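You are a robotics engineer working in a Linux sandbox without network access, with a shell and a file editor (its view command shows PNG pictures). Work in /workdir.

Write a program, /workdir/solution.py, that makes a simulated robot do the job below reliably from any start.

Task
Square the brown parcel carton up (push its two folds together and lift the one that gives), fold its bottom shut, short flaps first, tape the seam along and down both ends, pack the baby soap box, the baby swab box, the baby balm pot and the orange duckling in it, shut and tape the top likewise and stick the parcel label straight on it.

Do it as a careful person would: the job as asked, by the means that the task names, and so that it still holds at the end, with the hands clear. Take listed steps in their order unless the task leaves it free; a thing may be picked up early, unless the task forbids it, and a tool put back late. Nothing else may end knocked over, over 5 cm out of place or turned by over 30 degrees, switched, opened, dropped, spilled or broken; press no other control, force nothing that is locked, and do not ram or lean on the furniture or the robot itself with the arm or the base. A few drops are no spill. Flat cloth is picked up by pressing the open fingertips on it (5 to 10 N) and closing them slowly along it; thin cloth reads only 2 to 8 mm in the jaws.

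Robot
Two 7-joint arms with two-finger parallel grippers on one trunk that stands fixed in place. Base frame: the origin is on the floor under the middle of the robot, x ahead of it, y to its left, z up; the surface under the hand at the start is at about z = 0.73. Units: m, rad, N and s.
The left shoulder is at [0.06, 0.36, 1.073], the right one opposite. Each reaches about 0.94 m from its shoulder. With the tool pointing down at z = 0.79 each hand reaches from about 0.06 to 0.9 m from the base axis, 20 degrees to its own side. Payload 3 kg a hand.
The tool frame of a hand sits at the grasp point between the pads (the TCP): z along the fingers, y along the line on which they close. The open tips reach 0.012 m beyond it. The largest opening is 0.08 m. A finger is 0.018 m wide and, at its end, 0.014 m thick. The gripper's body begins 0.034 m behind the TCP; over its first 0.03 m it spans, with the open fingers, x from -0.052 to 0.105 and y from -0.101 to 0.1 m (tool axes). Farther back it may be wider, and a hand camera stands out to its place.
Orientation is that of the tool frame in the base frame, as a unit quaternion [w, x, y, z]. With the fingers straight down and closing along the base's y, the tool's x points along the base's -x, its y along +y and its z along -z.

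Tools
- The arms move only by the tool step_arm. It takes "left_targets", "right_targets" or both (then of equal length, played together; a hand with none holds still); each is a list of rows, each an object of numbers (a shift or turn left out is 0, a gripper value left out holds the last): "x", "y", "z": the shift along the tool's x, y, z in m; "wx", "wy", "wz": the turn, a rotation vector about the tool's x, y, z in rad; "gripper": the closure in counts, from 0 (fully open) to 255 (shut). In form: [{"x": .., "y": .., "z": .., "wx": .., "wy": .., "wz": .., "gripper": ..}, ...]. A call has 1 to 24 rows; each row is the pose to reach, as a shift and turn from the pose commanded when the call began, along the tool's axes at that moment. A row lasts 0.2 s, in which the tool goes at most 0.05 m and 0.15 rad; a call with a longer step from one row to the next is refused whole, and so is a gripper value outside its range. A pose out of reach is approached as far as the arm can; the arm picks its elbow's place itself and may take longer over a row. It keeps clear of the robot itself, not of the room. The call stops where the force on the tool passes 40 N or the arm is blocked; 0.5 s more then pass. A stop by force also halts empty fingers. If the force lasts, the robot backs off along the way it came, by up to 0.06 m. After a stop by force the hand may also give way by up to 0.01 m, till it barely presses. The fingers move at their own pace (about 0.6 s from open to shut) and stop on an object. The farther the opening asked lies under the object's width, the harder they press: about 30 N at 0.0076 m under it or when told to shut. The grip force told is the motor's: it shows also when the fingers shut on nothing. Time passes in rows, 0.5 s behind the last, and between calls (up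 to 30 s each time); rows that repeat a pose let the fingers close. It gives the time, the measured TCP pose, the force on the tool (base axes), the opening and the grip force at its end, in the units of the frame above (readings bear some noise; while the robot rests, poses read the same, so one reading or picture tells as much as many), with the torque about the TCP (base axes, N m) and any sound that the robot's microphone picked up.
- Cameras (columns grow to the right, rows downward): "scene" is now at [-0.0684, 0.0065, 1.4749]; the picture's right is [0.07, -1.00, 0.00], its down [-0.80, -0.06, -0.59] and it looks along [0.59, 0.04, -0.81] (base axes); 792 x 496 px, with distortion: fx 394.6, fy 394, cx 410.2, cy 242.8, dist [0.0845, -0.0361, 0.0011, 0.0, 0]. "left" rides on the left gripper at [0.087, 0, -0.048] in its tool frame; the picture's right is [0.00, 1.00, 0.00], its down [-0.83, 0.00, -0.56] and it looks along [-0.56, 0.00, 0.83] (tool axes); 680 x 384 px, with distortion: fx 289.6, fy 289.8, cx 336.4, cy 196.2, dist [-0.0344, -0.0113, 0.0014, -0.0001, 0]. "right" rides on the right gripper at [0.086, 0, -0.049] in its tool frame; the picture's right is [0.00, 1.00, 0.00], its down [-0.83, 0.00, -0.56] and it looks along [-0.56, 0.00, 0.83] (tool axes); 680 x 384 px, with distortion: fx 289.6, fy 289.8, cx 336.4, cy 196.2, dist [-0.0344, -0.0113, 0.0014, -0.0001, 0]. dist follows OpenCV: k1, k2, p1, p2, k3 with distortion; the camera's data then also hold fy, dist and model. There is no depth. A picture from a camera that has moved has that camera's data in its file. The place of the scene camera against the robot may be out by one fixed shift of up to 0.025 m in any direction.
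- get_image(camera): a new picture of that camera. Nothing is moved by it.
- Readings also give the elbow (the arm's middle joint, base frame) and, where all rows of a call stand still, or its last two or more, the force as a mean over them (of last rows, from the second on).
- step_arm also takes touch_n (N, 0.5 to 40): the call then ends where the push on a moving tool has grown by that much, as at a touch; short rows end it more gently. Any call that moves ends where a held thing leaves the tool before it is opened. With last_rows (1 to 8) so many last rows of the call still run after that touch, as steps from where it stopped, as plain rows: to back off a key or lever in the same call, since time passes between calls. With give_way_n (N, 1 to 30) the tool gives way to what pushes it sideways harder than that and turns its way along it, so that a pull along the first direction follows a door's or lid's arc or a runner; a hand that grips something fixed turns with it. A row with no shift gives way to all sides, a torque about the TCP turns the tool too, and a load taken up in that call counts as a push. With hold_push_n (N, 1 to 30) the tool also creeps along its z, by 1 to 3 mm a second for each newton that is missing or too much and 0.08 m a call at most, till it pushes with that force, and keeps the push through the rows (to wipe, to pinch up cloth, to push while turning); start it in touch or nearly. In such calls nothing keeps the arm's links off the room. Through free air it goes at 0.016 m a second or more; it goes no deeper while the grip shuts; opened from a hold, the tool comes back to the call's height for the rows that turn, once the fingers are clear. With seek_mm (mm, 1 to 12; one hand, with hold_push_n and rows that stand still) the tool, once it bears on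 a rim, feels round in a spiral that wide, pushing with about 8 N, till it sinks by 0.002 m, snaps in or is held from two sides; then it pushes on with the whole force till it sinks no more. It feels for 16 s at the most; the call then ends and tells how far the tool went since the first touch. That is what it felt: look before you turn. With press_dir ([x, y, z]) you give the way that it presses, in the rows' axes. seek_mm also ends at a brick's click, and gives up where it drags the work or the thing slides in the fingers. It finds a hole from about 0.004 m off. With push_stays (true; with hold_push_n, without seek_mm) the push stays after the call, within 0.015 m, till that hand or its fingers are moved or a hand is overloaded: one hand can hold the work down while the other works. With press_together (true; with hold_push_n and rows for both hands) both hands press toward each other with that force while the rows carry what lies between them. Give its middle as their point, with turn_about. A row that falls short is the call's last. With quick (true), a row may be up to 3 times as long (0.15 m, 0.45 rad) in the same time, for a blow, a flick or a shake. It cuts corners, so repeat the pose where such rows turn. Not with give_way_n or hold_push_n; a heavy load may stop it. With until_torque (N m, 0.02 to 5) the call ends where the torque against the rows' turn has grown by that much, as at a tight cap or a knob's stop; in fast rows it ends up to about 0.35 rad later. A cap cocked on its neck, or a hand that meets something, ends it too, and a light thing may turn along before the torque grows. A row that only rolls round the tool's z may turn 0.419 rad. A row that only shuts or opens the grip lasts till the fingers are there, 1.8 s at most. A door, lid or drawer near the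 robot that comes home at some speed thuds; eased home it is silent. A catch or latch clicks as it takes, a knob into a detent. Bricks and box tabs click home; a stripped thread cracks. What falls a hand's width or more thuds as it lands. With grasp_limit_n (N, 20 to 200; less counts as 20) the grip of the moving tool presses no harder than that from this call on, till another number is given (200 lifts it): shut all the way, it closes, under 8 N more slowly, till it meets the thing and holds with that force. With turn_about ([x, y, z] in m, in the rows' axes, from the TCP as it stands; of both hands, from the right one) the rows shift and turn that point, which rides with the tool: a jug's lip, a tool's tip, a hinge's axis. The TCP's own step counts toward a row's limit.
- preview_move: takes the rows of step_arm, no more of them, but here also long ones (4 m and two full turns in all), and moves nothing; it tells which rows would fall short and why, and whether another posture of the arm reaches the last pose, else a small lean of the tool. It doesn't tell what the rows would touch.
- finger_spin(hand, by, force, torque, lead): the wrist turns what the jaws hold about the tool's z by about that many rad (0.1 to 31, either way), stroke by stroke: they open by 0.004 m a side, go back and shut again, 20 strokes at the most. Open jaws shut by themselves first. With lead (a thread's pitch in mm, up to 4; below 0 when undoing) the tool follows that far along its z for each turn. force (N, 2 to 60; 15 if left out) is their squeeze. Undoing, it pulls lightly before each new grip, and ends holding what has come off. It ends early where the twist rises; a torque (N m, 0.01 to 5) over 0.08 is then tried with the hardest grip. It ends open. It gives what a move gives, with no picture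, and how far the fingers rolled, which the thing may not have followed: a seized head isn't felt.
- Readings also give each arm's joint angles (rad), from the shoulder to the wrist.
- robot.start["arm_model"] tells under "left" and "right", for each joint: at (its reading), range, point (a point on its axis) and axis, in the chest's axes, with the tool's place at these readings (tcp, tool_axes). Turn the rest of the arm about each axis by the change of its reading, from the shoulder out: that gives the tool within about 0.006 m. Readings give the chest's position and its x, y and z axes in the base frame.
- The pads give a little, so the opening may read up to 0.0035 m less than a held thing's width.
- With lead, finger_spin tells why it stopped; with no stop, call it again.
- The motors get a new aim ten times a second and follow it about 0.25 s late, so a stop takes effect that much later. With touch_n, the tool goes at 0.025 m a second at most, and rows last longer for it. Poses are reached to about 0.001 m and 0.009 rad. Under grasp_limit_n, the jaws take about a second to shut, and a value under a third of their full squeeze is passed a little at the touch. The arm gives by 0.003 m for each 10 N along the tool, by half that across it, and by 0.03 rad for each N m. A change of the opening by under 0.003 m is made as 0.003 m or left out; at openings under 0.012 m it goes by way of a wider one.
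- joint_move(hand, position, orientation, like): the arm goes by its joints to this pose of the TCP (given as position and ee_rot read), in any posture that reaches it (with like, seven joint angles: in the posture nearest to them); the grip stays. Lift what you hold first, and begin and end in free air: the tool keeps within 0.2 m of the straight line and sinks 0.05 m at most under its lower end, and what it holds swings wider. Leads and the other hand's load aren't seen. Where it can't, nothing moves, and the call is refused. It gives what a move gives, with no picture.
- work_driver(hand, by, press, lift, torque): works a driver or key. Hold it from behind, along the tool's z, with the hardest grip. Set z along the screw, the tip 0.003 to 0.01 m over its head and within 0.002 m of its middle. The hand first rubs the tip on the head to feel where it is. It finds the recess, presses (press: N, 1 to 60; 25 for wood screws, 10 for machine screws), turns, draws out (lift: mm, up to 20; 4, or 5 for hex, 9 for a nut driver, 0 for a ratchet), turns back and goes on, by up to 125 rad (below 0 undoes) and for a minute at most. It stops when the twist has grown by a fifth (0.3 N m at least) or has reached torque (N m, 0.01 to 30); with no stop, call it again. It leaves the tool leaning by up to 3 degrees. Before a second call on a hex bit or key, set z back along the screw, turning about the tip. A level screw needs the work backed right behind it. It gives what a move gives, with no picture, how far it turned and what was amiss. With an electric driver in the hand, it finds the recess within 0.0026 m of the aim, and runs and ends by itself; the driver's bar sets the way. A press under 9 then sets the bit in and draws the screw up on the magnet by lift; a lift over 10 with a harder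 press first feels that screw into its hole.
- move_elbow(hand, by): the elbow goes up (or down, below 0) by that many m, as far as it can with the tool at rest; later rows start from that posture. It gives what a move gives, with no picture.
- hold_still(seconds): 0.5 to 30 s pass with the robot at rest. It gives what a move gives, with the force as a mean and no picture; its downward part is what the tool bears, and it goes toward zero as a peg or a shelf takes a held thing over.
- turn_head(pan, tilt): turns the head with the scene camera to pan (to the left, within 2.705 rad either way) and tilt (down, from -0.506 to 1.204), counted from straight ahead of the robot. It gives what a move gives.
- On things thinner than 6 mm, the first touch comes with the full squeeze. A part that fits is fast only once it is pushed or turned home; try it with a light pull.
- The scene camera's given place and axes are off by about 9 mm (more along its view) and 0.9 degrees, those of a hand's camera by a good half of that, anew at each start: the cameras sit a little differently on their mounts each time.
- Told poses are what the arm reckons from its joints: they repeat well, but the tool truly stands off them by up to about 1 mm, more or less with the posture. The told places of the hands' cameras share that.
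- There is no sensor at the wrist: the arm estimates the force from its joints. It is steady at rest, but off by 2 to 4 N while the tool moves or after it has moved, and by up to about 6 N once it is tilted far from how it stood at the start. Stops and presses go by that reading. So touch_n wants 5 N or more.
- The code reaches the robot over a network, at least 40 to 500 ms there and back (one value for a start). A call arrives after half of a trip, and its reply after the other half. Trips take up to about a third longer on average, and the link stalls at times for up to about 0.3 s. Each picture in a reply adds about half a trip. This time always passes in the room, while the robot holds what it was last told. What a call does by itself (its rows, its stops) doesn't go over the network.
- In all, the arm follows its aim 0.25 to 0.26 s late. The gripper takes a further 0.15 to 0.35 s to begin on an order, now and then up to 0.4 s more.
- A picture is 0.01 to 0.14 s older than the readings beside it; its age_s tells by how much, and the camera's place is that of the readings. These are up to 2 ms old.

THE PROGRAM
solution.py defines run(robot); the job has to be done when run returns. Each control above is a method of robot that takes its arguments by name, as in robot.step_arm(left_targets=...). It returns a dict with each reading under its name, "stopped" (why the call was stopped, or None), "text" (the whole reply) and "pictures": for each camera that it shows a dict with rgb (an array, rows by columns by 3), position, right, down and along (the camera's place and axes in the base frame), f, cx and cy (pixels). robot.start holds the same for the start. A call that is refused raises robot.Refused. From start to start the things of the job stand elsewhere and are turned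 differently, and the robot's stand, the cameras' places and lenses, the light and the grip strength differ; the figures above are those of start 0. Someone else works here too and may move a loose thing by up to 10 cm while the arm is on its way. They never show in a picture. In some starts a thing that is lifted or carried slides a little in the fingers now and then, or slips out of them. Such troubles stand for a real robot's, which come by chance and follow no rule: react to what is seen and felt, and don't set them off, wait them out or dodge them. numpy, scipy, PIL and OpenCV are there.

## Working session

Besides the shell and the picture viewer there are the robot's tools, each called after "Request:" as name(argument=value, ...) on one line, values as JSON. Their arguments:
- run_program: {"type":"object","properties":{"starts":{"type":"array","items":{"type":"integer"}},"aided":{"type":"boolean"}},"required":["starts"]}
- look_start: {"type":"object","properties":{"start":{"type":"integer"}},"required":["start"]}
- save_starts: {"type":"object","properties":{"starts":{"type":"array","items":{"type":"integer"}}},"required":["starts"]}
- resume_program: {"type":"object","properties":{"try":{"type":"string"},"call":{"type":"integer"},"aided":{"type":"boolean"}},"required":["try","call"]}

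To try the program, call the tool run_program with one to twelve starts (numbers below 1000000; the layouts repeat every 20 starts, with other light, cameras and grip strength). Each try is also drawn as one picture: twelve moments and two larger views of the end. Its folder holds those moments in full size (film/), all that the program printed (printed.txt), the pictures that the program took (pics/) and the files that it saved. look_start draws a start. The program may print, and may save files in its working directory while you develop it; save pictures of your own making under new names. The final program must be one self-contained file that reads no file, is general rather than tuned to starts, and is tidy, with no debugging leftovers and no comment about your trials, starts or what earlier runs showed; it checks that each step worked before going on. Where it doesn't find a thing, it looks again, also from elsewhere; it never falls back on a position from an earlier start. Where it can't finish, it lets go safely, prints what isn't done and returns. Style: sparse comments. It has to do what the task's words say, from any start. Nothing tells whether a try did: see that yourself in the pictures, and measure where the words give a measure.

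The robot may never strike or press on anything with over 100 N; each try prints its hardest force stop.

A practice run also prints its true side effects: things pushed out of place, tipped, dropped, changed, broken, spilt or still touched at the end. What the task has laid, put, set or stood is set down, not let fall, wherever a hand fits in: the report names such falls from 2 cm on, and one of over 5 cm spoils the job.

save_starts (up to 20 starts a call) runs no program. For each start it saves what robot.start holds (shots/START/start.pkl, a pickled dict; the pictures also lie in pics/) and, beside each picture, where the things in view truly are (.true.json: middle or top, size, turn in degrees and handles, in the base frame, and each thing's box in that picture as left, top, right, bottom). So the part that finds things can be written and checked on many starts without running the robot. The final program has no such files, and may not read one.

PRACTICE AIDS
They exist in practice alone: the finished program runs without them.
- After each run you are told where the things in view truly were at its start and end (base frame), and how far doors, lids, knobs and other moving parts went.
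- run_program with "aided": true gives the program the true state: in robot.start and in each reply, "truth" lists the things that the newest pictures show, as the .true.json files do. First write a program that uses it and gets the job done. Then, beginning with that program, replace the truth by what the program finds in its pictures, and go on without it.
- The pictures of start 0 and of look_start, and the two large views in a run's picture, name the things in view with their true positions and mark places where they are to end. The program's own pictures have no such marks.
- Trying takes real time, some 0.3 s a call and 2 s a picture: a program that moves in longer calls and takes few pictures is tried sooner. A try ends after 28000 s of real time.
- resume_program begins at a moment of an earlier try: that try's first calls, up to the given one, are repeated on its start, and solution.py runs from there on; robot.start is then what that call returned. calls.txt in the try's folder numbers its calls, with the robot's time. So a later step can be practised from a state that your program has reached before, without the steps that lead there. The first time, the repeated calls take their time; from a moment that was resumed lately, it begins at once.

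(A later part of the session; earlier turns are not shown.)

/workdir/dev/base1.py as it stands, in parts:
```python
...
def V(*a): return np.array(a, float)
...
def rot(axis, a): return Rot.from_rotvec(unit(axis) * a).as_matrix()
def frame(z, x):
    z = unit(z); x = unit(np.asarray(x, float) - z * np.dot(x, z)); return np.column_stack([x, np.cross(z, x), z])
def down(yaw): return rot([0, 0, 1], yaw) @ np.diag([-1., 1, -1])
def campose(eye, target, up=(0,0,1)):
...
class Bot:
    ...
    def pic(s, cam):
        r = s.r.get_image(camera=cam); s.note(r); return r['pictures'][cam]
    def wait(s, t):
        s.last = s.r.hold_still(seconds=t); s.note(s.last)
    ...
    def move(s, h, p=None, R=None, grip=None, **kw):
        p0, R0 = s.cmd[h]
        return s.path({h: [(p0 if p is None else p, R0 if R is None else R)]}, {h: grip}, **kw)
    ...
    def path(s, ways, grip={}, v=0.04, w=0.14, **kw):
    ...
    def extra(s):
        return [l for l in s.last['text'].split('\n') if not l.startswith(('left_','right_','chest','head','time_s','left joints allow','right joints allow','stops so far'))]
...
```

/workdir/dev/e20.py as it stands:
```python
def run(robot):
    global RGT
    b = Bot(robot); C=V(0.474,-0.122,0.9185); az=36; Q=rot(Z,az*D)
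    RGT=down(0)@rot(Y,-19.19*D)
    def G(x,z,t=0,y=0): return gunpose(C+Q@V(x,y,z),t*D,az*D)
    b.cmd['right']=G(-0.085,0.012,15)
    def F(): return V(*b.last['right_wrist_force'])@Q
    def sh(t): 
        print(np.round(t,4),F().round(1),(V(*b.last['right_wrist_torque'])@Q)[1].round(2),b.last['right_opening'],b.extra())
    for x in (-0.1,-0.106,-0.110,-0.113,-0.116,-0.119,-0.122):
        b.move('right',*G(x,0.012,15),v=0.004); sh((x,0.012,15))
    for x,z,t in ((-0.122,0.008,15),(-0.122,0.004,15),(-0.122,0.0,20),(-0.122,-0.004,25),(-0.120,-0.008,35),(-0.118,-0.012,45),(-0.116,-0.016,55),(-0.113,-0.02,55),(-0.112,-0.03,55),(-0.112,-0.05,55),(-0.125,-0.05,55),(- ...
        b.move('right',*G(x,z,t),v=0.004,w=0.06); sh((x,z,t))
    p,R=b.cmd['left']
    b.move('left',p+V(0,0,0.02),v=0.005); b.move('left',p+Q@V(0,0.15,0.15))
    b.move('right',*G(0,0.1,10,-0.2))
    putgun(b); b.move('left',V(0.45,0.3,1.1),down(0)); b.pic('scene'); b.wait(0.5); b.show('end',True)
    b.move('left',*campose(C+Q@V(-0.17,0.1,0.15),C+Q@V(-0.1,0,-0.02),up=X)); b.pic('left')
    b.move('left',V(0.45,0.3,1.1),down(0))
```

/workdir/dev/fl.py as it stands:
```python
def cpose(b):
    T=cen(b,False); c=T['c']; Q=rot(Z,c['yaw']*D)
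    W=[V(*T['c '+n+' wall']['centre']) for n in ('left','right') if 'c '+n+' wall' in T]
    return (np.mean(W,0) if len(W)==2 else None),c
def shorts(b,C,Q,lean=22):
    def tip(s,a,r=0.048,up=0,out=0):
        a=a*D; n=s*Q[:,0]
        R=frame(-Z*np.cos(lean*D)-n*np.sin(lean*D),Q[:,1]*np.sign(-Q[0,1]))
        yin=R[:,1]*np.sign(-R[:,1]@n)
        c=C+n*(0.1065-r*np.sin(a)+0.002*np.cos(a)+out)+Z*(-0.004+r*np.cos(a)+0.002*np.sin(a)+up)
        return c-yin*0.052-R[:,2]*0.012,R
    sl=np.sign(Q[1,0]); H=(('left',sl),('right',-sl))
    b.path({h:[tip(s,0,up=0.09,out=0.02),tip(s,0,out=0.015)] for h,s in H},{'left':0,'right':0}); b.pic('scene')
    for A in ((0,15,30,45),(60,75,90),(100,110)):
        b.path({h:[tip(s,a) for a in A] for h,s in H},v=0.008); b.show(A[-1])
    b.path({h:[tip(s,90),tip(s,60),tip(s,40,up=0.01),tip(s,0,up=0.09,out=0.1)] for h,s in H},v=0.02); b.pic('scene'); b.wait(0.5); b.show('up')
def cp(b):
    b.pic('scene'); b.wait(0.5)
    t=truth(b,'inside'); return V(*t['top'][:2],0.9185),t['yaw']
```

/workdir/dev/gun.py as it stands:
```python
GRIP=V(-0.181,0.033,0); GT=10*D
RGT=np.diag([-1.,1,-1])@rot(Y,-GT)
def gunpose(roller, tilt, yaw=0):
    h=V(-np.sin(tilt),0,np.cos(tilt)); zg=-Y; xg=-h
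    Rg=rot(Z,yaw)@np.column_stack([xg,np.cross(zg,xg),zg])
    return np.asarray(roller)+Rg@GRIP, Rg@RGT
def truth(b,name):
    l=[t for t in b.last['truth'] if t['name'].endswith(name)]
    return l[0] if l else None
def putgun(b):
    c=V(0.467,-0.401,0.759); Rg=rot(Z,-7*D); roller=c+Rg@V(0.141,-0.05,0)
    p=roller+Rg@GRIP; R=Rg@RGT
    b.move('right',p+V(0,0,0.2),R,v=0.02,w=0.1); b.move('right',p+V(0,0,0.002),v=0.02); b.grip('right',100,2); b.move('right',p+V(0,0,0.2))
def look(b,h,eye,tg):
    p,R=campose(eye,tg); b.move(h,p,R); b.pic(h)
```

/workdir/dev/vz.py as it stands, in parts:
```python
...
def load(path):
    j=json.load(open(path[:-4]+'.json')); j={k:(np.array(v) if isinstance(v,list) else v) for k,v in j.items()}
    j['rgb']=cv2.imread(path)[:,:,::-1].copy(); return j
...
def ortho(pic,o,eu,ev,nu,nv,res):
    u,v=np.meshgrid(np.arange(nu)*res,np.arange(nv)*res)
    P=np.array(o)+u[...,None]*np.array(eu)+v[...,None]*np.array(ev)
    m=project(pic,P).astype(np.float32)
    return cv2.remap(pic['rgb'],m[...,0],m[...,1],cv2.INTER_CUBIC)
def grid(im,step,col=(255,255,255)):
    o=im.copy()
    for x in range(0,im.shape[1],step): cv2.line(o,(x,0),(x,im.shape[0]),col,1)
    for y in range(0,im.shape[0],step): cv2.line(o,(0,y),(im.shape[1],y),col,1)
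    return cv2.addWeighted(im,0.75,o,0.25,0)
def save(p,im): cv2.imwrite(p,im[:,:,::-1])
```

View /tmp/a.png

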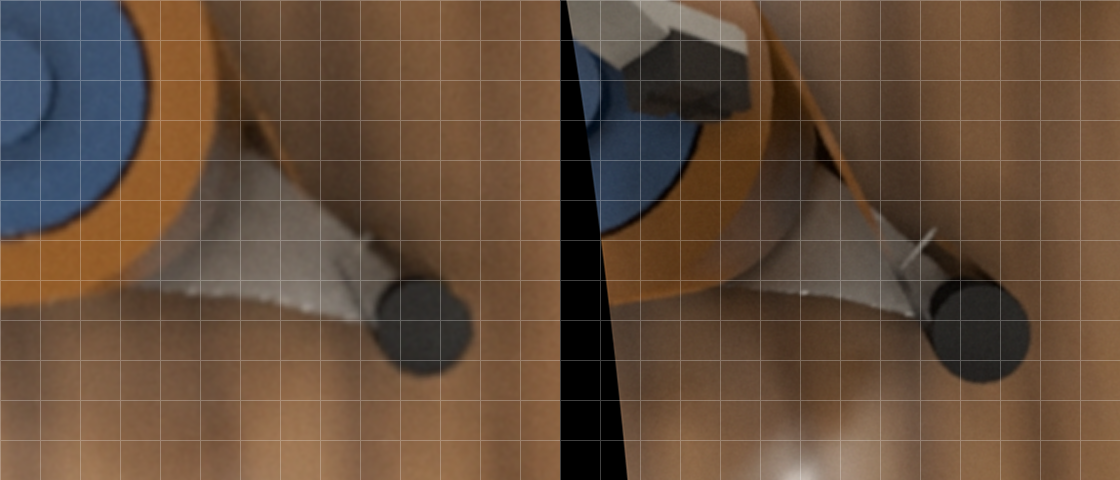

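```bash
cd /workdir; cat > dev/e22.py <<'EOF'
def run(robot):
    global RGT
    b = Bot(robot); C=V(0.474,-0.122,0.9185); az=36; Q=rot(Z,az*D)
    RGT=down(0)@rot(Y,-19.19*D)
    def G(x,z,t=0,y=0): return gunpose(C+Q@V(x,y,z),t*D,az*D)
    b.cmd['right']=G(-0.085,0.012,15)
    def F(): return V(*b.last['right_wrist_force'])@Q
    def T(): return (V(*b.last['right_wrist_torque'])@Q)[1]
    def probe(x,z,t,dx,dz,n=20):
        b.move('right',*G(x,z,t),v=0.01,w=0.1); b.move('right',*G(x+dx,z+dz,t),v=0.01); f0=F(); t0=T()
        for i in range(2,n):
            b.move('right',*G(x+dx*i,z+dz*i,t),v=0.01)
            if np.linalg.norm(F()-f0)>5: break
        print('t',t,'at',round(x+dx*i,4),round(z+dz*i,4),i,(F()-f0).round(1),round(T()-t0,2),b.extra())
        b.move('right',*G(x,z,t),v=0.01)
    b.move('right',*G(-0.085,0.03,15),v=0.01)
    for t in (15,0,-15,-30): probe(-0.06,0.036,t,0,-0.002)
    for x in (-0.112,-0.118,-0.122,-0.126,-0.130,-0.136): probe(x,0.022,15,0,-0.002,24)
    for x in (-0.122,-0.126,-0.130): probe(x,0.022,50,0,-0.002,20)
    b.move('right',*G(-0.14,0.022,50),v=0.01)
    for z in (-0.01,-0.025,-0.045): probe(-0.142,z,50,0.002,0)
    b.move('right',*G(-0.14,0.04,30),v=0.01)
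EOF
cat dev/base1.py dev/sq.py dev/fl.py dev/gun.py dev/e22.py > solution.py
```

```text
(no output)
```

Request:
resume_program(try="037_start19", call=158, aided=true)

```text
start 19: the program ran to its end; ended at 528 s after 237 calls; force stops 0; side effects: pc carton front bottom is still touched; pc gun is still touched; picture: runs/040_start19/film.png
truly, at the start (base frame, m): brown parcel carton middle [0.496, -0.112, 0.732], turned 0.0 degrees; baby soap box middle [0.394, 0.339, 0.754], turned 5.0 degrees; brown parcel carton inside top [0.496, -0.162, 0.808], turned 0.0 degrees; baby swab box middle [0.516, 0.272, 0.759], turned 15.0 degrees; baby balm pot middle [0.411, 0.252, 0.758], turned -79.0 degrees; orange duckling middle [0.5, 0.359, 0.761], turned -149.0 degrees; parcel label middle [0.673, 0.147, 0.805], turned -67.0 degrees; brown parcel carton left bottom flap middle [0.466, -0.202, 0.738], turned to 0.0 degrees (shut 90.0, open 0.0); brown parcel carton left wall middle [0.465, -0.112, 0.738], turned to 2.0 degrees (shut 90.0, open 0.0); brown parcel carton front bottom flap middle [0.496, -0.206, 0.732], turned to 0.0 degrees (shut 90.0, open 0.0); brown parcel carton back bottom flap middle [0.646, -0.206, 0.741], turned to 0.0 degrees (shut 90.0, open 0.0); brown parcel carton back wall middle [0.645, -0.112, 0.741], turned to 178.0 degrees (shut 90.0, open 0.0); brown parcel carton left top flap middle [0.465, -0.022, 0.738], turned to 0.0 degrees (shut 90.0, open 0.0); gift board middle [0.457, 0.307, 0.734], turned -79.0 degrees; brown parcel carton front top flap middle [0.495, -0.018, 0.732], turned to 0.0 degrees (shut 90.0, open 0.0); blue tape gun middle [0.467, -0.401, 0.759], turned -7.0 degrees
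truly, at the end (base frame, m): brown parcel carton middle [0.43, -0.06, 0.861], turned -144.0 degrees; baby soap box middle [0.394, 0.339, 0.754], turned 5.0 degrees; baby swab box middle [0.516, 0.272, 0.759], turned 15.0 degrees; baby balm pot middle [0.411, 0.252, 0.758], turned -79.0 degrees; orange duckling middle [0.5, 0.359, 0.761], turned -149.0 degrees; parcel label middle [0.673, 0.147, 0.805], turned -67.0 degrees; brown parcel carton front bottom flap middle [0.452, -0.091, 0.917], turned to 89.9 degrees (shut 90.0, open 0.0); blue tape gun middle [0.34, -0.218, 1.101], turned 34.0 degrees; brown parcel carton right bottom flap middle [0.418, -0.166, 0.913], turned to 89.7 degrees (shut 90.0, open 0.0); brown parcel carton back bottom flap middle [0.493, -0.157, 0.917], turned to 89.8 degrees (shut 90.0, open 0.0); brown parcel carton right wall middle [0.386, -0.187, 0.861], turned to 87.6 degrees (shut 90.0, open 0.0); brown parcel carton front top flap middle [0.43, -0.06, 0.768], turned to 0.2 degrees (shut 90.0, open 0.0); brown parcel carton right top flap middle [0.387, -0.187, 0.772], turned to 0.8 degrees (shut 90.0, open 0.0); label feeder middle [0.696, 0.158, 0.767], turned -67.0 degrees; gift board middle [0.457, 0.307, 0.734], turned -79.0 degrees
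truly, parts that move: brown parcel carton left bottom flap turns from 90 (shut) to 0 (open) degrees: 0 at the start, 0 to 0 on the way, 0 at the end; brown parcel carton left wall turns from 90 (shut) to 0 (open) degrees: 2 at the start, 2 to 2 on the way, 2 at the end; brown parcel carton front bottom flap turns from 90 (shut) to 0 (open) degrees: 0 at the start, 0 to 90.3 on the way, 89.9 at the end; brown parcel carton back bottom flap turns from 90 (shut) to 0 (open) degrees: 0 at the start, 0 to 90.3 on the way, 89.8 at the end; brown parcel carton back wall turns from 90 (shut) to 0 (open) degrees: 178 at the start, 178 to 178 on the way, 178 at the end; brown parcel carton left top flap turns from 90 (shut) to 0 (open) degrees: 0 at the start, 0 to 0 on the way, 0 at the end; brown parcel carton front top flap turns from 90 (shut) to 0 (open) degrees: 0 at the start, 0 to 0.3 on the way, 0.2 at the end; brown parcel carton right bottom flap turns from 90 (shut) to 0 (open) degrees: 90 at the start, 89.7 to 90 on the way, 89.7 at the end
t 15 at -0.06 0.012 12 [-1.6  1.8  7.9] -0.05 ['heard: rip']
t 0 at -0.06 0.012 12 [1.3 1.  7.7] 0.25 []
t -15 at -0.06 0.012 12 [-0.1 -0.9  5.1] 0.27 []
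t -30 at -0.06 0.01 13 [ 4.4 -0.9  9.4] 0.42 []
  !short right 0.006 [-0.536, -0.307, 0.449, 2.456, 1.007, 1.929, 0.447] []
t 15 at -0.112 0.01 6 [-3.8 -0.3  5.9] 0.54 ['heard: rip']
t 15 at -0.118 0.008 7 [-2.1 -2.6 10.6] 0.14 []
t 15 at -0.122 0.002 10 [-2.4  0.9 10.5] 0.11 []
t 15 at -0.126 -0.006 14 [-3.7 -1.4  4.2] 0.44 []
t 15 at -0.13 -0.014 18 [-2.9 -0.8  4. ] 0.41 []
t 15 at -0.136 -0.024 23 [-1.2 -0.4  1.7] -0.06 []
t 50 at -0.122 0.002 10 [-6.  -1.2 10.3] -0.12 []
t 50 at -0.126 -0.008 15 [-4.9  2.1  6.2] 0.13 ['heard: rip']
t 50 at -0.13 -0.016 19 [-1.2 -0.7  0. ] -0.06 []
t 50 at -0.124 -0.01 9 [-6.4  0.7  2.2] 0.36 []
t 50 at -0.122 -0.025 10 [-4.8  2.   1.8] 0.51 []
  !short right 0.006 [-0.609, -0.365, 0.236, 2.845, 0.859, 1.862, -0.478] []
t 50 at -0.118 -0.045 12 [-5.7  1.4  0.2] 0.57 []
```

```bash
cd /workdir; python3 - <<'EOF'
s=open('dev/e20.py').read()
a=s.index("    for x in (-0.1,-0.106"); e=s.index("    p,R=b.cmd['left']")
s=s[:a]+'''    for x,z,t in ((-0.1,0.012,15),(-0.108,0.011,20),(-0.114,0.010,25),(-0.120,0.007,32),(-0.124,0.003,40),(-0.127,-0.002,47),(-0.127,-0.006,52),(-0.119,-0.009,55),(-0.116,-0.02,55),(-0.114,-0.035,55),(-0.113,-0.05,55),(-0.125,-0.05,55),(-0.135,-0.05,55),(-0.145,-0.05,45),(-0.155,-0.04,30),(-0.16,0,15),(-0.17,0.04,10)):
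        b.move('right',*G(x,z,t),v=0.004,w=0.06); sh((x,z,t))
'''+s[e:]
s=s.replace("b.move('left',*campose(C+Q@V(-0.17,0.1,0.15),C+Q@V(-0.1,0,-0.02),up=X)); b.pic('left')","b.move('right',V(0.45,-0.5,1.1),down(0)); b.pic('scene')")
open('dev/e20.py','w').write(s)
EOF
cat dev/base1.py dev/sq.py dev/fl.py dev/gun.py dev/e20.py > solution.py
```

```text
(no output)
```

Request:
resume_program(try="037_start19", call=158, aided=true)

```text
start 19: the program ran to its end; ended at 336 s after 30 calls; force stops 0; side effects: none; picture: runs/041_start19/film.png
truly, at the start (base frame, m): brown parcel carton middle [0.496, -0.112, 0.732], turned 0.0 degrees; baby soap box middle [0.394, 0.339, 0.754], turned 5.0 degrees; brown parcel carton inside top [0.496, -0.162, 0.808], turned 0.0 degrees; baby swab box middle [0.516, 0.272, 0.759], turned 15.0 degrees; baby balm pot middle [0.411, 0.252, 0.758], turned -79.0 degrees; orange duckling middle [0.5, 0.359, 0.761], turned -149.0 degrees; parcel label middle [0.673, 0.147, 0.805], turned -67.0 degrees; brown parcel carton left bottom flap middle [0.466, -0.202, 0.738], turned to 0.0 degrees (shut 90.0, open 0.0); brown parcel carton left wall middle [0.465, -0.112, 0.738], turned to 2.0 degrees (shut 90.0, open 0.0); brown parcel carton front bottom flap middle [0.496, -0.206, 0.732], turned to 0.0 degrees (shut 90.0, open 0.0); brown parcel carton back bottom flap middle [0.646, -0.206, 0.741], turned to 0.0 degrees (shut 90.0, open 0.0); brown parcel carton back wall middle [0.645, -0.112, 0.741], turned to 178.0 degrees (shut 90.0, open 0.0); brown parcel carton left top flap middle [0.465, -0.022, 0.738], turned to 0.0 degrees (shut 90.0, open 0.0); gift board middle [0.457, 0.307, 0.734], turned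 -79.0 degrees; brown parcel carton front top flap middle [0.495, -0.018, 0.732], turned to 0.0 degrees (shut 90.0, open 0.0); blue tape gun middle [0.467, -0.401, 0.759], turned -7.0 degrees
truly, at the end (base frame, m): brown parcel carton middle [0.436, -0.052, 0.861], turned -140.0 degrees; baby soap box middle [0.394, 0.339, 0.754], turned 5.0 degrees; brown parcel carton inside top [0.485, -0.111, 0.911], turned -140.0 degrees; baby swab box middle [0.516, 0.272, 0.759], turned 15.0 degrees; baby balm pot middle [0.411, 0.252, 0.758], turned -79.0 degrees; orange duckling middle [0.5, 0.359, 0.761], turned -149.0 degrees; parcel label middle [0.673, 0.147, 0.805], turned -67.0 degrees; blue tape gun middle [0.457, -0.4, 0.759], turned -6.0 degrees; gift board middle [0.457, 0.307, 0.734], turned -79.0 degrees; brown parcel carton right bottom flap middle [0.431, -0.158, 0.913], turned to 89.9 degrees (shut 90.0, open 0.0); brown parcel carton right wall middle [0.401, -0.181, 0.861], turned to 87.7 degrees (shut 90.0, open 0.0); brown parcel carton back bottom flap middle [0.506, -0.144, 0.917], turned to 90.2 degrees (shut 90.0, open 0.0); brown parcel carton back wall middle [0.53, -0.173, 0.861], turned to 92.3 degrees (shut 90.0, open 0.0); brown parcel carton left bottom flap middle [0.535, -0.067, 0.913], turned to 89.9 degrees (shut 90.0, open 0.0); brown parcel carton front bottom flap middle [0.46, -0.081, 0.917], turned to 90.2 degrees (shut 90.0, open 0.0); label feeder middle [0.696, 0.158, 0.767], turned -67.0 degrees
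truly, parts that move: brown parcel carton left bottom flap turns from 90 (shut) to 0 (open) degrees: 0 at the start, 0 to 89.9 on the way, 89.9 at the end; brown parcel carton left wall turns from 90 (shut) to 0 (open) degrees: 2 at the start, 2 to 2 on the way, 2 at the end; brown parcel carton front bottom flap turns from 90 (shut) to 0 (open) degrees: 0 at the start, 0 to 90.3 on the way, 90.2 at the end; brown parcel carton back bottom flap turns from 90 (shut) to 0 (open) degrees: 0 at the start, 0 to 90.3 on the way, 90.2 at the end; brown parcel carton back wall turns from 90 (shut) to 0 (open) degrees: 178 at the start, 92.3 to 178 on the way, 92.3 at the end; brown parcel carton left top flap turns from 90 (shut) to 0 (open) degrees: 0 at the start, 0 to 0 on the way, 0 at the end; brown parcel carton front top flap turns from 90 (shut) to 0 (open) degrees: 0 at the start, 0 to 0.7 on the way, 0.7 at the end; brown parcel carton right bottom flap turns from 90 (shut) to 0 (open) degrees: 90 at the start, 89.9 to 90 on the way, 89.9 at the end
[-0.1    0.012 15.   ] [2.6 0.9 9.5] -0.05 0.0221 ['heard: rip']
[-0.108  0.011 20.   ] [ 3.1 -0.4 11.7] -0.27 0.0221 []
[-0.114  0.01  25.   ] [-0.4 -0.2  4.1] 0.67 0.0221 []
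[-0.12   0.007 32.   ] [2.8 0.1 1.2] 0.48 0.0221 []
[-0.124  0.003 40.   ] [2.4 1.1 2.1] 0.4 0.0221 []
[-0.127 -0.002 47.   ] [1.3 1.4 1.7] 0.38 0.0221 []
[-0.127 -0.006 52.   ] [2.3 0.2 2. ] 0.52 0.0221 []
[-0.119 -0.009 55.   ] [-9.9  2.5 13.5] 0.56 0.0221 ['heard: rip']
[-0.116 -0.02  55.   ] [-19.7   0.1  27. ] -0.21 0.0221 []
[-0.114 -0.035 55.   ] [-22.5  -1.1  25.7] -0.43 0.023 []
[-0.113 -0.05  55.   ] [-22.7  -2.1  26.3] -0.84 0.0243 []
[-0.125 -0.05  55.   ] [ 2.7 -0.1  2.1] 0.48 0.0234 []
[-0.135 -0.05  55.   ] [2.2 0.9 1.9] 0.45 0.0234 []
[-0.145 -0.05  45.   ] [0.4 1.1 0.6] 0.36 0.0234 []
[-0.155 -0.04  30.   ] [0.4 1.2 0.7] 0.18 0.0224 []
[-0.16  0.   15.  ] [0.5 0.7 0.3] 0.2 0.0221 []
[-0.17  0.04 10.  ] [-0.2  0.6  0.7] 0.12 0.0221 []
  !short left 0.008 [1.225, 0.159, -0.274, 2.429, 0.731, 0.042, -0.696] []
end t=332 babof=90.2 fbof=90.2 ftf=0.7 rbof=89.9 rtf=0.8 rw=87.7 ([0.436, -0.052, 0.861], -140.0, 90) L [0.6, 0.8, -3.7] R [1.7, -0.6, 0.7]
```

```bash
cd /workdir; python3 - <<'EOF'
import cv2,glob
f=sorted(glob.glob('/workdir/runs/041*/pics/*scene.png'))[-1]
a=cv2.imread(f); cv2.imwrite('/tmp/a.png',cv2.resize(a[130:380,350:680],None,fx=3,fy=3,interpolation=cv2.INTER_CUBIC))
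EOF
tail -2 runs/041*/calls.txt
```

```text
187 334.4 s get_image
188 335.5 s step_arm
```

View /tmp/a.png

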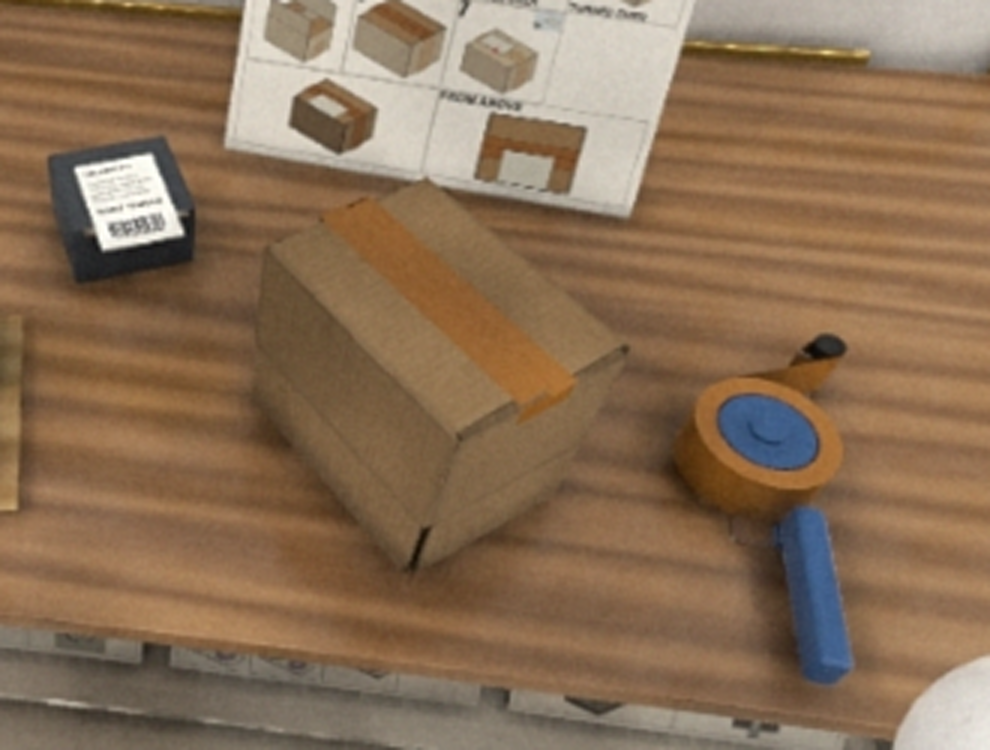

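```bash
cd /workdir; python3 - <<'EOF'
s=open('dev/e22.py').read()
a=s.index("    b.move('right',*G(-0.085,0.03,15)")
s=s[:a]+'''    def roll(x,z,t,n,tg,k=5):
        P=V(x,z); n=V(*n); tg=V(*tg)
        b.move('right',*G(*P,t),v=0.01,w=0.1); P=P+0.002*n; b.move('right',*G(*P,t),v=0.01); f0=F(); t0=T()
        for i in range(20):
            P=P+0.002*n; b.move('right',*G(*P,t),v=0.01)
            if np.linalg.norm(F()-f0)>5: break
        print('t',t,P,(F()-f0)[[0,2]].round(1),round(T()-t0,2),b.extra())
        for i in range(k):
            P=P+0.004*tg; b.move('right',*G(*P,t),v=0.004); print('    ',P,(F()-f0)[[0,2]].round(1),round(T()-t0,2),b.extra())
            if np.linalg.norm(F()-f0)>16: break
        b.move('right',*G(*(P-0.02*n),t),v=0.01)
    b.move('right',*G(-0.085,0.03,15),v=0.01)
    for t in (0,-15,-30,-42): roll(-0.05,0.03,t,(0,-1),(-1,0))
    b.move('right',*G(-0.14,0.03,20),v=0.01); b.move('right',*G(-0.14,0.0,55),v=0.01)
    roll(-0.14,-0.03,55,(1,0),(0,-1))
    roll(-0.14,-0.015,55,(1,0),(0,-1))
    b.move('right',*G(-0.14,0.04,30),v=0.01)
'''
open('dev/e23.py','w').write(s)
EOF
cat dev/base1.py dev/sq.py dev/fl.py dev/gun.py dev/e23.py > solution.py
```

```text
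(no output)
```

Request:
resume_program(try="037_start19", call=158, aided=true)

```text
start 19: the program ran to its end; ended at 393 s after 102 calls; force stops 0; side effects: pc carton front bottom is still touched; pc gun is still touched; picture: runs/042_start19/film.png
truly, at the start (base frame, m): brown parcel carton middle [0.496, -0.112, 0.732], turned 0.0 degrees; baby soap box middle [0.394, 0.339, 0.754], turned 5.0 degrees; brown parcel carton inside top [0.496, -0.162, 0.808], turned 0.0 degrees; baby swab box middle [0.516, 0.272, 0.759], turned 15.0 degrees; baby balm pot middle [0.411, 0.252, 0.758], turned -79.0 degrees; orange duckling middle [0.5, 0.359, 0.761], turned -149.0 degrees; parcel label middle [0.673, 0.147, 0.805], turned -67.0 degrees; brown parcel carton left bottom flap middle [0.466, -0.202, 0.738], turned to 0.0 degrees (shut 90.0, open 0.0); brown parcel carton left wall middle [0.465, -0.112, 0.738], turned to 2.0 degrees (shut 90.0, open 0.0); brown parcel carton front bottom flap middle [0.496, -0.206, 0.732], turned to 0.0 degrees (shut 90.0, open 0.0); brown parcel carton back bottom flap middle [0.646, -0.206, 0.741], turned to 0.0 degrees (shut 90.0, open 0.0); brown parcel carton back wall middle [0.645, -0.112, 0.741], turned to 178.0 degrees (shut 90.0, open 0.0); brown parcel carton left top flap middle [0.465, -0.022, 0.738], turned to 0.0 degrees (shut 90.0, open 0.0); gift board middle [0.457, 0.307, 0.734], turned -79.0 degrees; brown parcel carton front top flap middle [0.495, -0.018, 0.732], turned to 0.0 degrees (shut 90.0, open 0.0); blue tape gun middle [0.467, -0.401, 0.759], turned -7.0 degrees
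truly, at the end (base frame, m): brown parcel carton middle [0.43, -0.06, 0.861], turned -144.0 degrees; baby soap box middle [0.394, 0.339, 0.754], turned 5.0 degrees; baby swab box middle [0.516, 0.272, 0.759], turned 15.0 degrees; baby balm pot middle [0.411, 0.252, 0.758], turned -79.0 degrees; orange duckling middle [0.5, 0.359, 0.761], turned -149.0 degrees; parcel label middle [0.673, 0.147, 0.805], turned -67.0 degrees; brown parcel carton front bottom flap middle [0.452, -0.091, 0.917], turned to 90.1 degrees (shut 90.0, open 0.0); blue tape gun middle [0.34, -0.219, 1.101], turned 34.0 degrees; brown parcel carton right bottom flap middle [0.418, -0.166, 0.913], turned to 89.8 degrees (shut 90.0, open 0.0); brown parcel carton back bottom flap middle [0.493, -0.157, 0.917], turned to 90.1 degrees (shut 90.0, open 0.0); brown parcel carton right wall middle [0.387, -0.187, 0.861], turned to 87.6 degrees (shut 90.0, open 0.0); brown parcel carton front top flap middle [0.43, -0.06, 0.768], turned to 0.3 degrees (shut 90.0, open 0.0); brown parcel carton right top flap middle [0.387, -0.187, 0.772], turned to 0.8 degrees (shut 90.0, open 0.0); label feeder middle [0.696, 0.158, 0.767], turned -67.0 degrees; gift board middle [0.457, 0.307, 0.734], turned -79.0 degrees
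truly, parts that move: brown parcel carton left bottom flap turns from 90 (shut) to 0 (open) degrees: 0 at the start, 0 to 0 on the way, 0 at the end; brown parcel carton left wall turns from 90 (shut) to 0 (open) degrees: 2 at the start, 2 to 2 on the way, 2 at the end; brown parcel carton front bottom flap turns from 90 (shut) to 0 (open) degrees: 0 at the start, 0 to 90.3 on the way, 90.1 at the end; brown parcel carton back bottom flap turns from 90 (shut) to 0 (open) degrees: 0 at the start, 0 to 90.3 on the way, 90.1 at the end; brown parcel carton back wall turns from 90 (shut) to 0 (open) degrees: 178 at the start, 178 to 178 on the way, 178 at the end; brown parcel carton left top flap turns from 90 (shut) to 0 (open) degrees: 0 at the start, 0 to 0 on the way, 0 at the end; brown parcel carton front top flap turns from 90 (shut) to 0 (open) degrees: 0 at the start, 0 to 0.4 on the way, 0.3 at the end; brown parcel carton right bottom flap turns from 90 (shut) to 0 (open) degrees: 90 at the start, 89.8 to 90 on the way, 89.8 at the end
t 0 [-0.05   0.012] [0.4 8.1] 0.23 ['heard: rip']
     [-0.054  0.012] [2.5 8.8] 0.26 ['heard: rip']
     [-0.058  0.012] [2.9 9.6] 0.21 []
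     [-0.062  0.012] [1.3 6.5] 0.13 []
     [-0.066  0.012] [2.3 6.3] 0.19 []
     [-0.07   0.012] [1.5 6.7] 0.13 []
t -15 [-0.05  0.01] [0.5 9.1] 0.56 ['heard: rip']
     [-0.054  0.01 ] [0.9 8.9] 0.57 []
     [-0.058  0.01 ] [1.8 6.8] 0.48 []
     [-0.062  0.01 ] [0.9 5.5] 0.47 []
     [-0.066  0.01 ] [1.7 6.7] 0.51 []
     [-0.07  0.01] [1.3 6.1] 0.44 ['heard: rip']
t -30 [-0.05  0.01] [4.2 9.1] 0.48 []
     [-0.054  0.01 ] [6.5 9. ] 0.49 ['heard: rip']
     [-0.058  0.01 ] [6.6 7.3] 0.41 []
     [-0.062  0.01 ] [7.3 8.9] 0.49 []
     [-0.066  0.01 ] [6.4 8.4] 0.49 []
     [-0.07  0.01] [6.9 9.7] 0.49 ['heard: rip']
t -42 [-0.05   0.014] [ 2.4 10.1] 0.1 []
     [-0.054  0.014] [ 5.9 10.3] -0.24 []
     [-0.058  0.014] [ 5.9 10.5] -0.12 []
     [-0.062  0.014] [ 6.7 11.2] -0.17 []
     [-0.066  0.014] [6.5 7.6] -0.14 []
     [-0.07   0.014] [6.1 7.5] -0.19 []
t 55 [-0.122 -0.03 ] [-4.9 -0.5] 0.56 []
     [-0.122 -0.034] [-5.7  1.4] 0.52 []
     [-0.122 -0.038] [-5.5  0.4] 0.55 ['heard: rip']
     [-0.122 -0.042] [-4.1  1.9] 0.52 []
     [-0.122 -0.046] [-3.4  0.9] 0.51 []
     [-0.122 -0.05 ] [-4.5  0.5] 0.59 []
  !short right 0.006 [-0.599, -0.443, 0.161, 2.871, 0.831, 1.936, -0.518] []
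t 55 [-0.122 -0.015] [-4.1  2.8] 0.46 []
     [-0.122 -0.019] [-3.3  2.6] 0.45 []
     [-0.122 -0.023] [-3.3  2.5] 0.46 []
     [-0.122 -0.027] [-4.7  3.3] 0.5 []
     [-0.122 -0.031] [-3.4  3.6] 0.56 []
     [-0.122 -0.035] [-3.8  1.6] 0.41 ['heard: rip']
```

```bash
cd /workdir; head -12 runs/042*/printed.txt
```

```text
t 0 [-0.05   0.012] [0.4 8.1] 0.23 ['heard: rip']
     [-0.054  0.012] [2.5 8.8] 0.26 ['heard: rip']
     [-0.058  0.012] [2.9 9.6] 0.21 []
     [-0.062  0.012] [1.3 6.5] 0.13 []
     [-0.066  0.012] [2.3 6.3] 0.19 []
     [-0.07   0.012] [1.5 6.7] 0.13 []
t -15 [-0.05  0.01] [0.5 9.1] 0.56 ['heard: rip']
     [-0.054  0.01 ] [0.9 8.9] 0.57 []
     [-0.058  0.01 ] [1.8 6.8] 0.48 []
     [-0.062  0.01 ] [0.9 5.5] 0.47 []
     [-0.066  0.01 ] [1.7 6.7] 0.51 []
     [-0.07  0.01] [1.3 6.1] 0.44 ['heard: rip']
```

```bash
cd /workdir; python3 - <<'EOF'
s=open('dev/e20.py').read()
a=s.index("    for x,z,t in"); e=s.index("    p,R=b.cmd['left']")
s=s[:a]+'''    for x,z,t in ((-0.1,0.012,15),(-0.108,0.011,20),(-0.114,0.009,25),(-0.120,0.006,32),(-0.125,0.001,42),(-0.128,-0.004,52),(-0.128,-0.008,58),(-0.126,-0.008,58),(-0.124,-0.008,58),(-0.124,-0.012,58),(-0.123,-0.016,58),(-0.122,-0.02,58),(-0.121,-0.024,58),(-0.120,-0.028,58),(-0.119,-0.032,58),(-0.118,-0.036,58),(-0.118,-0.044,58),(-0.118,-0.052,58),(-0.13,-0.052,58),(-0.145,-0.05,45),(-0.155,-0.04,30),(-0.16,0,15),(-0.17,0.04,10)):
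        b.move('right',*G(x,z,t),v=0.004,w=0.06); sh((x,z,t))
'''+s[e:]
open('dev/e20.py','w').write(s)
EOF
cat dev/base1.py dev/sq.py dev/fl.py dev/gun.py dev/e20.py > solution.py
cat > dev/crop.sh <<'EOF'
#!/bin/bash
# crop.sh x0 y0 x1 y1 scale [pattern]: last picture of the latest run
python3 - "$@" <<'PY'
import cv2,glob,sys
a=sys.argv[1:]; R=sorted(glob.glob('/workdir/runs/*'))[-1]
f=sorted(glob.glob(R+'/pics/*%s*.png'%(a[5] if len(a)>5 else 'scene')))[-1]
x0,y0,x1,y1=map(int,a[:4]); cv2.imwrite('/tmp/a.png',cv2.resize(cv2.imread(f)[y0:y1,x0:x1],None,fx=float(a[4]),fy=float(a[4]),interpolation=cv2.INTER_CUBIC))
PY
EOF
chmod +x dev/crop.sh
```

```text
(no output)
```

Request:
resume_program(try="037_start19", call=158, aided=true)

```text
start 19: the program ran to its end; ended at 343 s after 36 calls; force stops 0; side effects: none; picture: runs/043_start19/film.png
truly, at the start (base frame, m): brown parcel carton middle [0.496, -0.112, 0.732], turned 0.0 degrees; baby soap box middle [0.394, 0.339, 0.754], turned 5.0 degrees; brown parcel carton inside top [0.496, -0.162, 0.808], turned 0.0 degrees; baby swab box middle [0.516, 0.272, 0.759], turned 15.0 degrees; baby balm pot middle [0.411, 0.252, 0.758], turned -79.0 degrees; orange duckling middle [0.5, 0.359, 0.761], turned -149.0 degrees; parcel label middle [0.673, 0.147, 0.805], turned -67.0 degrees; brown parcel carton left bottom flap middle [0.466, -0.202, 0.738], turned to 0.0 degrees (shut 90.0, open 0.0); brown parcel carton left wall middle [0.465, -0.112, 0.738], turned to 2.0 degrees (shut 90.0, open 0.0); brown parcel carton front bottom flap middle [0.496, -0.206, 0.732], turned to 0.0 degrees (shut 90.0, open 0.0); brown parcel carton back bottom flap middle [0.646, -0.206, 0.741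], turned to 0.0 degrees (shut 90.0, open 0.0); brown parcel carton back wall middle [0.645, -0.112, 0.741], turned to 178.0 degrees (shut 90.0, open 0.0); brown parcel carton left top flap middle [0.465, -0.022, 0.738], turned to 0.0 degrees (shut 90.0, open 0.0); gift board middle [0.457, 0.307, 0.734], turned -79.0 degrees; brown parcel carton front top flap middle [0.495, -0.018, 0.732], turned to 0.0 degrees (shut 90.0, open 0.0); blue tape gun middle [0.467, -0.401, 0.759], turned -7.0 degrees
truly, at the end (base frame, m): brown parcel carton middle [0.434, -0.055, 0.861], turned -141.0 degrees; baby soap box middle [0.394, 0.339, 0.754], turned 5.0 degrees; brown parcel carton inside top [0.483, -0.114, 0.911], turned -141.0 degrees; baby swab box middle [0.516, 0.272, 0.759], turned 15.0 degrees; baby balm pot middle [0.411, 0.252, 0.758], turned -79.0 degrees; orange duckling middle [0.5, 0.359, 0.761], turned -149.0 degrees; parcel label middle [0.673, 0.147, 0.805], turned -67.0 degrees; blue tape gun middle [0.458, -0.4, 0.759], turned -6.0 degrees; gift board middle [0.457, 0.307, 0.734], turned -79.0 degrees; brown parcel carton right bottom flap middle [0.428, -0.16, 0.913], turned to 89.9 degrees (shut 90.0, open 0.0); brown parcel carton back bottom flap middle [0.503, -0.148, 0.917], turned to 90.2 degrees (shut 90.0, open 0.0); brown parcel carton right wall middle [0.398, -0.183, 0.861], turned to 87.7 degrees (shut 90.0, open 0.0); brown parcel carton back wall middle [0.527, -0.177, 0.861], turned to 92.3 degrees (shut 90.0, open 0.0); brown parcel carton left bottom flap middle [0.533, -0.072, 0.913], turned to 89.9 degrees (shut 90.0, open 0.0); brown parcel carton front bottom flap middle [0.458, -0.084, 0.917], turned to 90.2 degrees (shut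 90.0, open 0.0); label feeder middle [0.696, 0.158, 0.767], turned -67.0 degrees
truly, parts that move: brown parcel carton left bottom flap turns from 90 (shut) to 0 (open) degrees: 0 at the start, 0 to 89.9 on the way, 89.9 at the end; brown parcel carton left wall turns from 90 (shut) to 0 (open) degrees: 2 at the start, 2 to 2 on the way, 2 at the end; brown parcel carton front bottom flap turns from 90 (shut) to 0 (open) degrees: 0 at the start, 0 to 90.3 on the way, 90.2 at the end; brown parcel carton back bottom flap turns from 90 (shut) to 0 (open) degrees: 0 at the start, 0 to 90.3 on the way, 90.2 at the end; brown parcel carton back wall turns from 90 (shut) to 0 (open) degrees: 178 at the start, 92.3 to 178 on the way, 92.3 at the end; brown parcel carton left top flap turns from 90 (shut) to 0 (open) degrees: 0 at the start, 0 to 0 on the way, 0 at the end; brown parcel carton front top flap turns from 90 (shut) to 0 (open) degrees: 0 at the start, 0 to 1.2 on the way, 0.7 at the end; brown parcel carton right bottom flap turns from 90 (shut) to 0 (open) degrees: 90 at the start, 89.9 to 90 on the way, 89.9 at the end
[-0.1    0.012 15.   ] [2.6 0.9 9.5] -0.05 0.0221 ['heard: rip']
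[-0.108  0.011 20.   ] [ 3.1 -0.4 11.7] -0.27 0.0221 []
[-0.114  0.009 25.   ] [ 3.  -0.5 12.9] -0.37 0.0221 []
[-0.12   0.006 32.   ] [ 2.5 -0.1  1.5] 0.48 0.0221 []
[-0.125  0.001 42.   ] [1.5 0.5 1.9] 0.42 0.0221 []
[-0.128 -0.004 52.   ] [2.4 2.3 1.7] 0.53 0.0221 []
[-0.128 -0.008 58.   ] [1.5 1.2 1.5] 0.49 0.0221 []
[-0.126 -0.008 58.   ] [-2.5  0.6  4.3] 0.63 0.0221 ['heard: rip']
[-0.124 -0.008 58.   ] [-5.9  0.7  5.7] 0.73 0.0221 []
[-0.124 -0.012 58.   ] [-8.3  1.8 10.5] 0.36 0.0221 []
[-0.123 -0.016 58.   ] [-14.6   1.1  17.4] -0.03 0.0221 []
[-0.122 -0.02  58.   ] [-19.    1.7  23.8] -0.24 0.0221 []
[-0.121 -0.024 58.   ] [-20.    0.7  25.7] -0.3 0.0224 []
[-0.12  -0.028 58.   ] [-21.9   0.3  25.7] -0.32 0.0227 []
[-0.119 -0.032 58.   ] [-23.   -0.7  24.6] -0.39 0.023 []
[-0.118 -0.036 58.   ] [-23.3  -0.8  25. ] -0.34 0.0234 []
[-0.118 -0.044 58.   ] [-24.7  -3.   25.7] -0.39 0.024 []
[-0.118 -0.052 58.   ] [-19.6  -1.2  23. ] -0.73 0.025 []
[-0.13  -0.052 58.   ] [2.1 1.5 1.7] 0.4 0.0237 []
[-0.145 -0.05  45.   ] [ 0.9 -0.6  0.8] 0.37 0.0227 []
[-0.155 -0.04  30.   ] [0.3 0.3 0.6] 0.28 0.0221 []
[-0.16  0.   15.  ] [ 0.1 -0.7  0.8] 0.23 0.0221 []
[-0.17  0.04 10.  ] [-0.2  0.2  0.9] 0.13 0.0221 []
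  !short left 0.007 [1.218, 0.157, -0.267, 2.429, 0.733, 0.047, -0.703] []
end t=339 babof=90.2 fbof=90.2 ftf=0.7 lbof=89.9 rbof=89.9 rtf=0.8 rw=87.7 ([0.434, -0.055, 0.861], -141.0, 90) L [-0.3, -0.9, -1.6] R [0.9, -0.8, -0.3]
```

```bash
cd /workdir; ./dev/crop.sh 410 170 590 330 3; tail -1 runs/043*/calls.txt
```

```text
194 343.0 s step_arm
```

View /tmp/a.png

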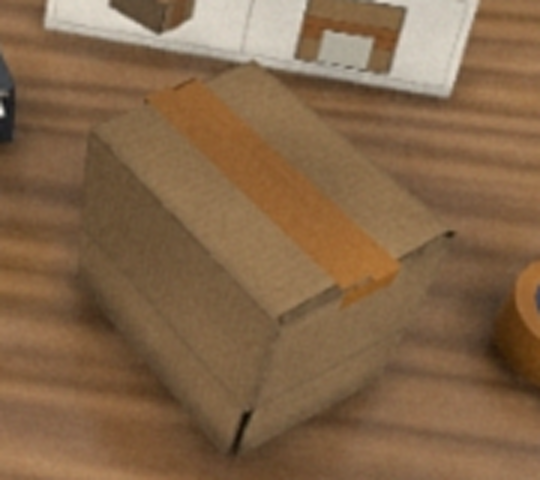

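```bash
cd /workdir; cat > dev/e24.py <<'EOF'
def run(robot):
    global RGT
    b = Bot(robot); C=V(0.474,-0.122,0.9185); az=36; Q=rot(Z,az*D)
    RGT=down(0)@rot(Y,-19.19*D)
    def G(x,z,t=0,y=0): return gunpose(C+Q@V(x,y,z),t*D,az*D)
    b.cmd['right']=G(-0.085,0.012,15)
    b.move('right',*G(-0.085,0.025,15),v=0.01)
    RS=Q@frame(V(0,-np.sin(35*D),-np.cos(35*D)),Y)
    b.move('left',b.cmd['left'][0]+V(0,0,0.05)); b.move('left',C+Q@V(-0.10,0.10,0.06),RS)
    for x,z,t in ((-0.085,0.025,15),(-0.14,0.02,15),(-0.14,0.0,58),(-0.128,-0.008,58)):
        b.move('right',*G(x,z,t),v=0.01); b.wait(0.5); b.pic('left'); print(b.last['right_wrist_force'])
EOF
cat dev/base1.py dev/sq.py dev/fl.py dev/gun.py dev/e24.py > solution.py
```

```text
(no output)
```

Request:
resume_program(try="037_start19", call=158, aided=true)

```text
start 19: the program ran to its end; ended at 293 s after 15 calls; force stops 0; side effects: pc gun is still touched; picture: runs/044_start19/film.png
truly, at the start (base frame, m): brown parcel carton middle [0.496, -0.112, 0.732], turned 0.0 degrees; baby soap box middle [0.394, 0.339, 0.754], turned 5.0 degrees; brown parcel carton inside top [0.496, -0.162, 0.808], turned 0.0 degrees; baby swab box middle [0.516, 0.272, 0.759], turned 15.0 degrees; baby balm pot middle [0.411, 0.252, 0.758], turned -79.0 degrees; orange duckling middle [0.5, 0.359, 0.761], turned -149.0 degrees; parcel label middle [0.673, 0.147, 0.805], turned -67.0 degrees; brown parcel carton left bottom flap middle [0.466, -0.202, 0.738], turned to 0.0 degrees (shut 90.0, open 0.0); brown parcel carton left wall middle [0.465, -0.112, 0.738], turned to 2.0 degrees (shut 90.0, open 0.0); brown parcel carton front bottom flap middle [0.496, -0.206, 0.732], turned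 to 0.0 degrees (shut 90.0, open 0.0); brown parcel carton back bottom flap middle [0.646, -0.206, 0.741], turned to 0.0 degrees (shut 90.0, open 0.0); brown parcel carton back wall middle [0.645, -0.112, 0.741], turned to 178.0 degrees (shut 90.0, open 0.0); brown parcel carton left top flap middle [0.465, -0.022, 0.738], turned to 0.0 degrees (shut 90.0, open 0.0); gift board middle [0.457, 0.307, 0.734], turned -79.0 degrees; brown parcel carton front top flap middle [0.495, -0.018, 0.732], turned to 0.0 degrees (shut 90.0, open 0.0); blue tape gun middle [0.467, -0.401, 0.759], turned -7.0 degrees
truly, at the end (base frame, m): brown parcel carton middle [0.429, -0.06, 0.861], turned -144.0 degrees; baby soap box middle [0.394, 0.339, 0.754], turned 5.0 degrees; brown parcel carton inside top [0.475, -0.122, 0.911], turned -144.0 degrees; baby balm pot middle [0.411, 0.252, 0.758], turned -79.0 degrees; parcel label middle [0.673, 0.147, 0.805], turned -67.0 degrees; blue tape gun middle [0.299, -0.247, 1.03], turned 36.0 degrees; brown parcel carton right bottom flap middle [0.417, -0.165, 0.913], turned to 90.0 degrees (shut 90.0, open 0.0); brown parcel carton front bottom flap middle [0.452, -0.091, 0.917], turned to 90.3 degrees (shut 90.0, open 0.0); brown parcel carton right wall middle [0.386, -0.187, 0.861], turned to 87.6 degrees (shut 90.0, open 0.0); brown parcel carton back bottom flap middle [0.492, -0.157, 0.917], turned to 90.3 degrees (shut 90.0, open 0.0); brown parcel carton right top flap middle [0.386, -0.186, 0.772], turned to 0.8 degrees (shut 90.0, open 0.0); brown parcel carton front top flap middle [0.43, -0.06, 0.768], turned to 0.7 degrees (shut 90.0, open 0.0)
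truly, parts that move: brown parcel carton left bottom flap turns from 90 (shut) to 0 (open) degrees: 0 at the start, 0 to 0 on the way, 0 at the end; brown parcel carton left wall turns from 90 (shut) to 0 (open) degrees: 2 at the start, 2 to 2 on the way, 2 at the end; brown parcel carton front bottom flap turns from 90 (shut) to 0 (open) degrees: 0 at the start, 0 to 90.3 on the way, 90.3 at the end; brown parcel carton back bottom flap turns from 90 (shut) to 0 (open) degrees: 0 at the start, 0 to 90.3 on the way, 90.3 at the end; brown parcel carton back wall turns from 90 (shut) to 0 (open) degrees: 178 at the start, 178 to 178 on the way, 178 at the end; brown parcel carton left top flap turns from 90 (shut) to 0 (open) degrees: 0 at the start, 0 to 0 on the way, 0 at the end; brown parcel carton front top flap turns from 90 (shut) to 0 (open) degrees: 0 at the start, 0 to 0.7 on the way, 0.7 at the end; brown parcel carton right bottom flap turns from 90 (shut) to 0 (open) degrees: 90 at the start, 90 to 90 on the way, 90 at the end
  !short left 0.008 [1.335, 0.082, -0.424, 2.454, 0.466, 0.098, -0.478] []
[1.0, 0.3, -0.3]
[0.3, 1.2, 0.9]
[1.4, 2.1, 1.5]
[0.6, 1.2, 3.0]
```

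```bash
cd /workdir; cat > /tmp/g.py <<'EOF'
import sys,glob; sys.path.insert(0,'dev')
from vz import *
exec(open('dev/base1.py').read().split('class Bot')[0])
C=V(0.474,-0.122,0.9185); Q=rot(Z,36*D); ims=[]
F=sorted(glob.glob('runs/044*/pics/*left.png'))[-4:]
for f,(x,z) in zip(F,((-0.085,0.025),(-0.14,0.02),(-0.14,0),(-0.128,-0.008))):
    p=load(f); im=grid(ortho(p,C+Q@V(-0.06,0.027,0.06),-Q[:,0],-Z,560,400,0.00025),40)
    cv2.circle(im,(int((-0.06-x)/0.00025),int((0.06-z)/0.00025)),50,(0,255,0),1); ims.append(im)
save('/tmp/a.png',np.vstack([np.hstack(ims[:2]),np.hstack(ims[2:])]))
EOF
python3 /tmp/g.py
```

```text
(no output)
```

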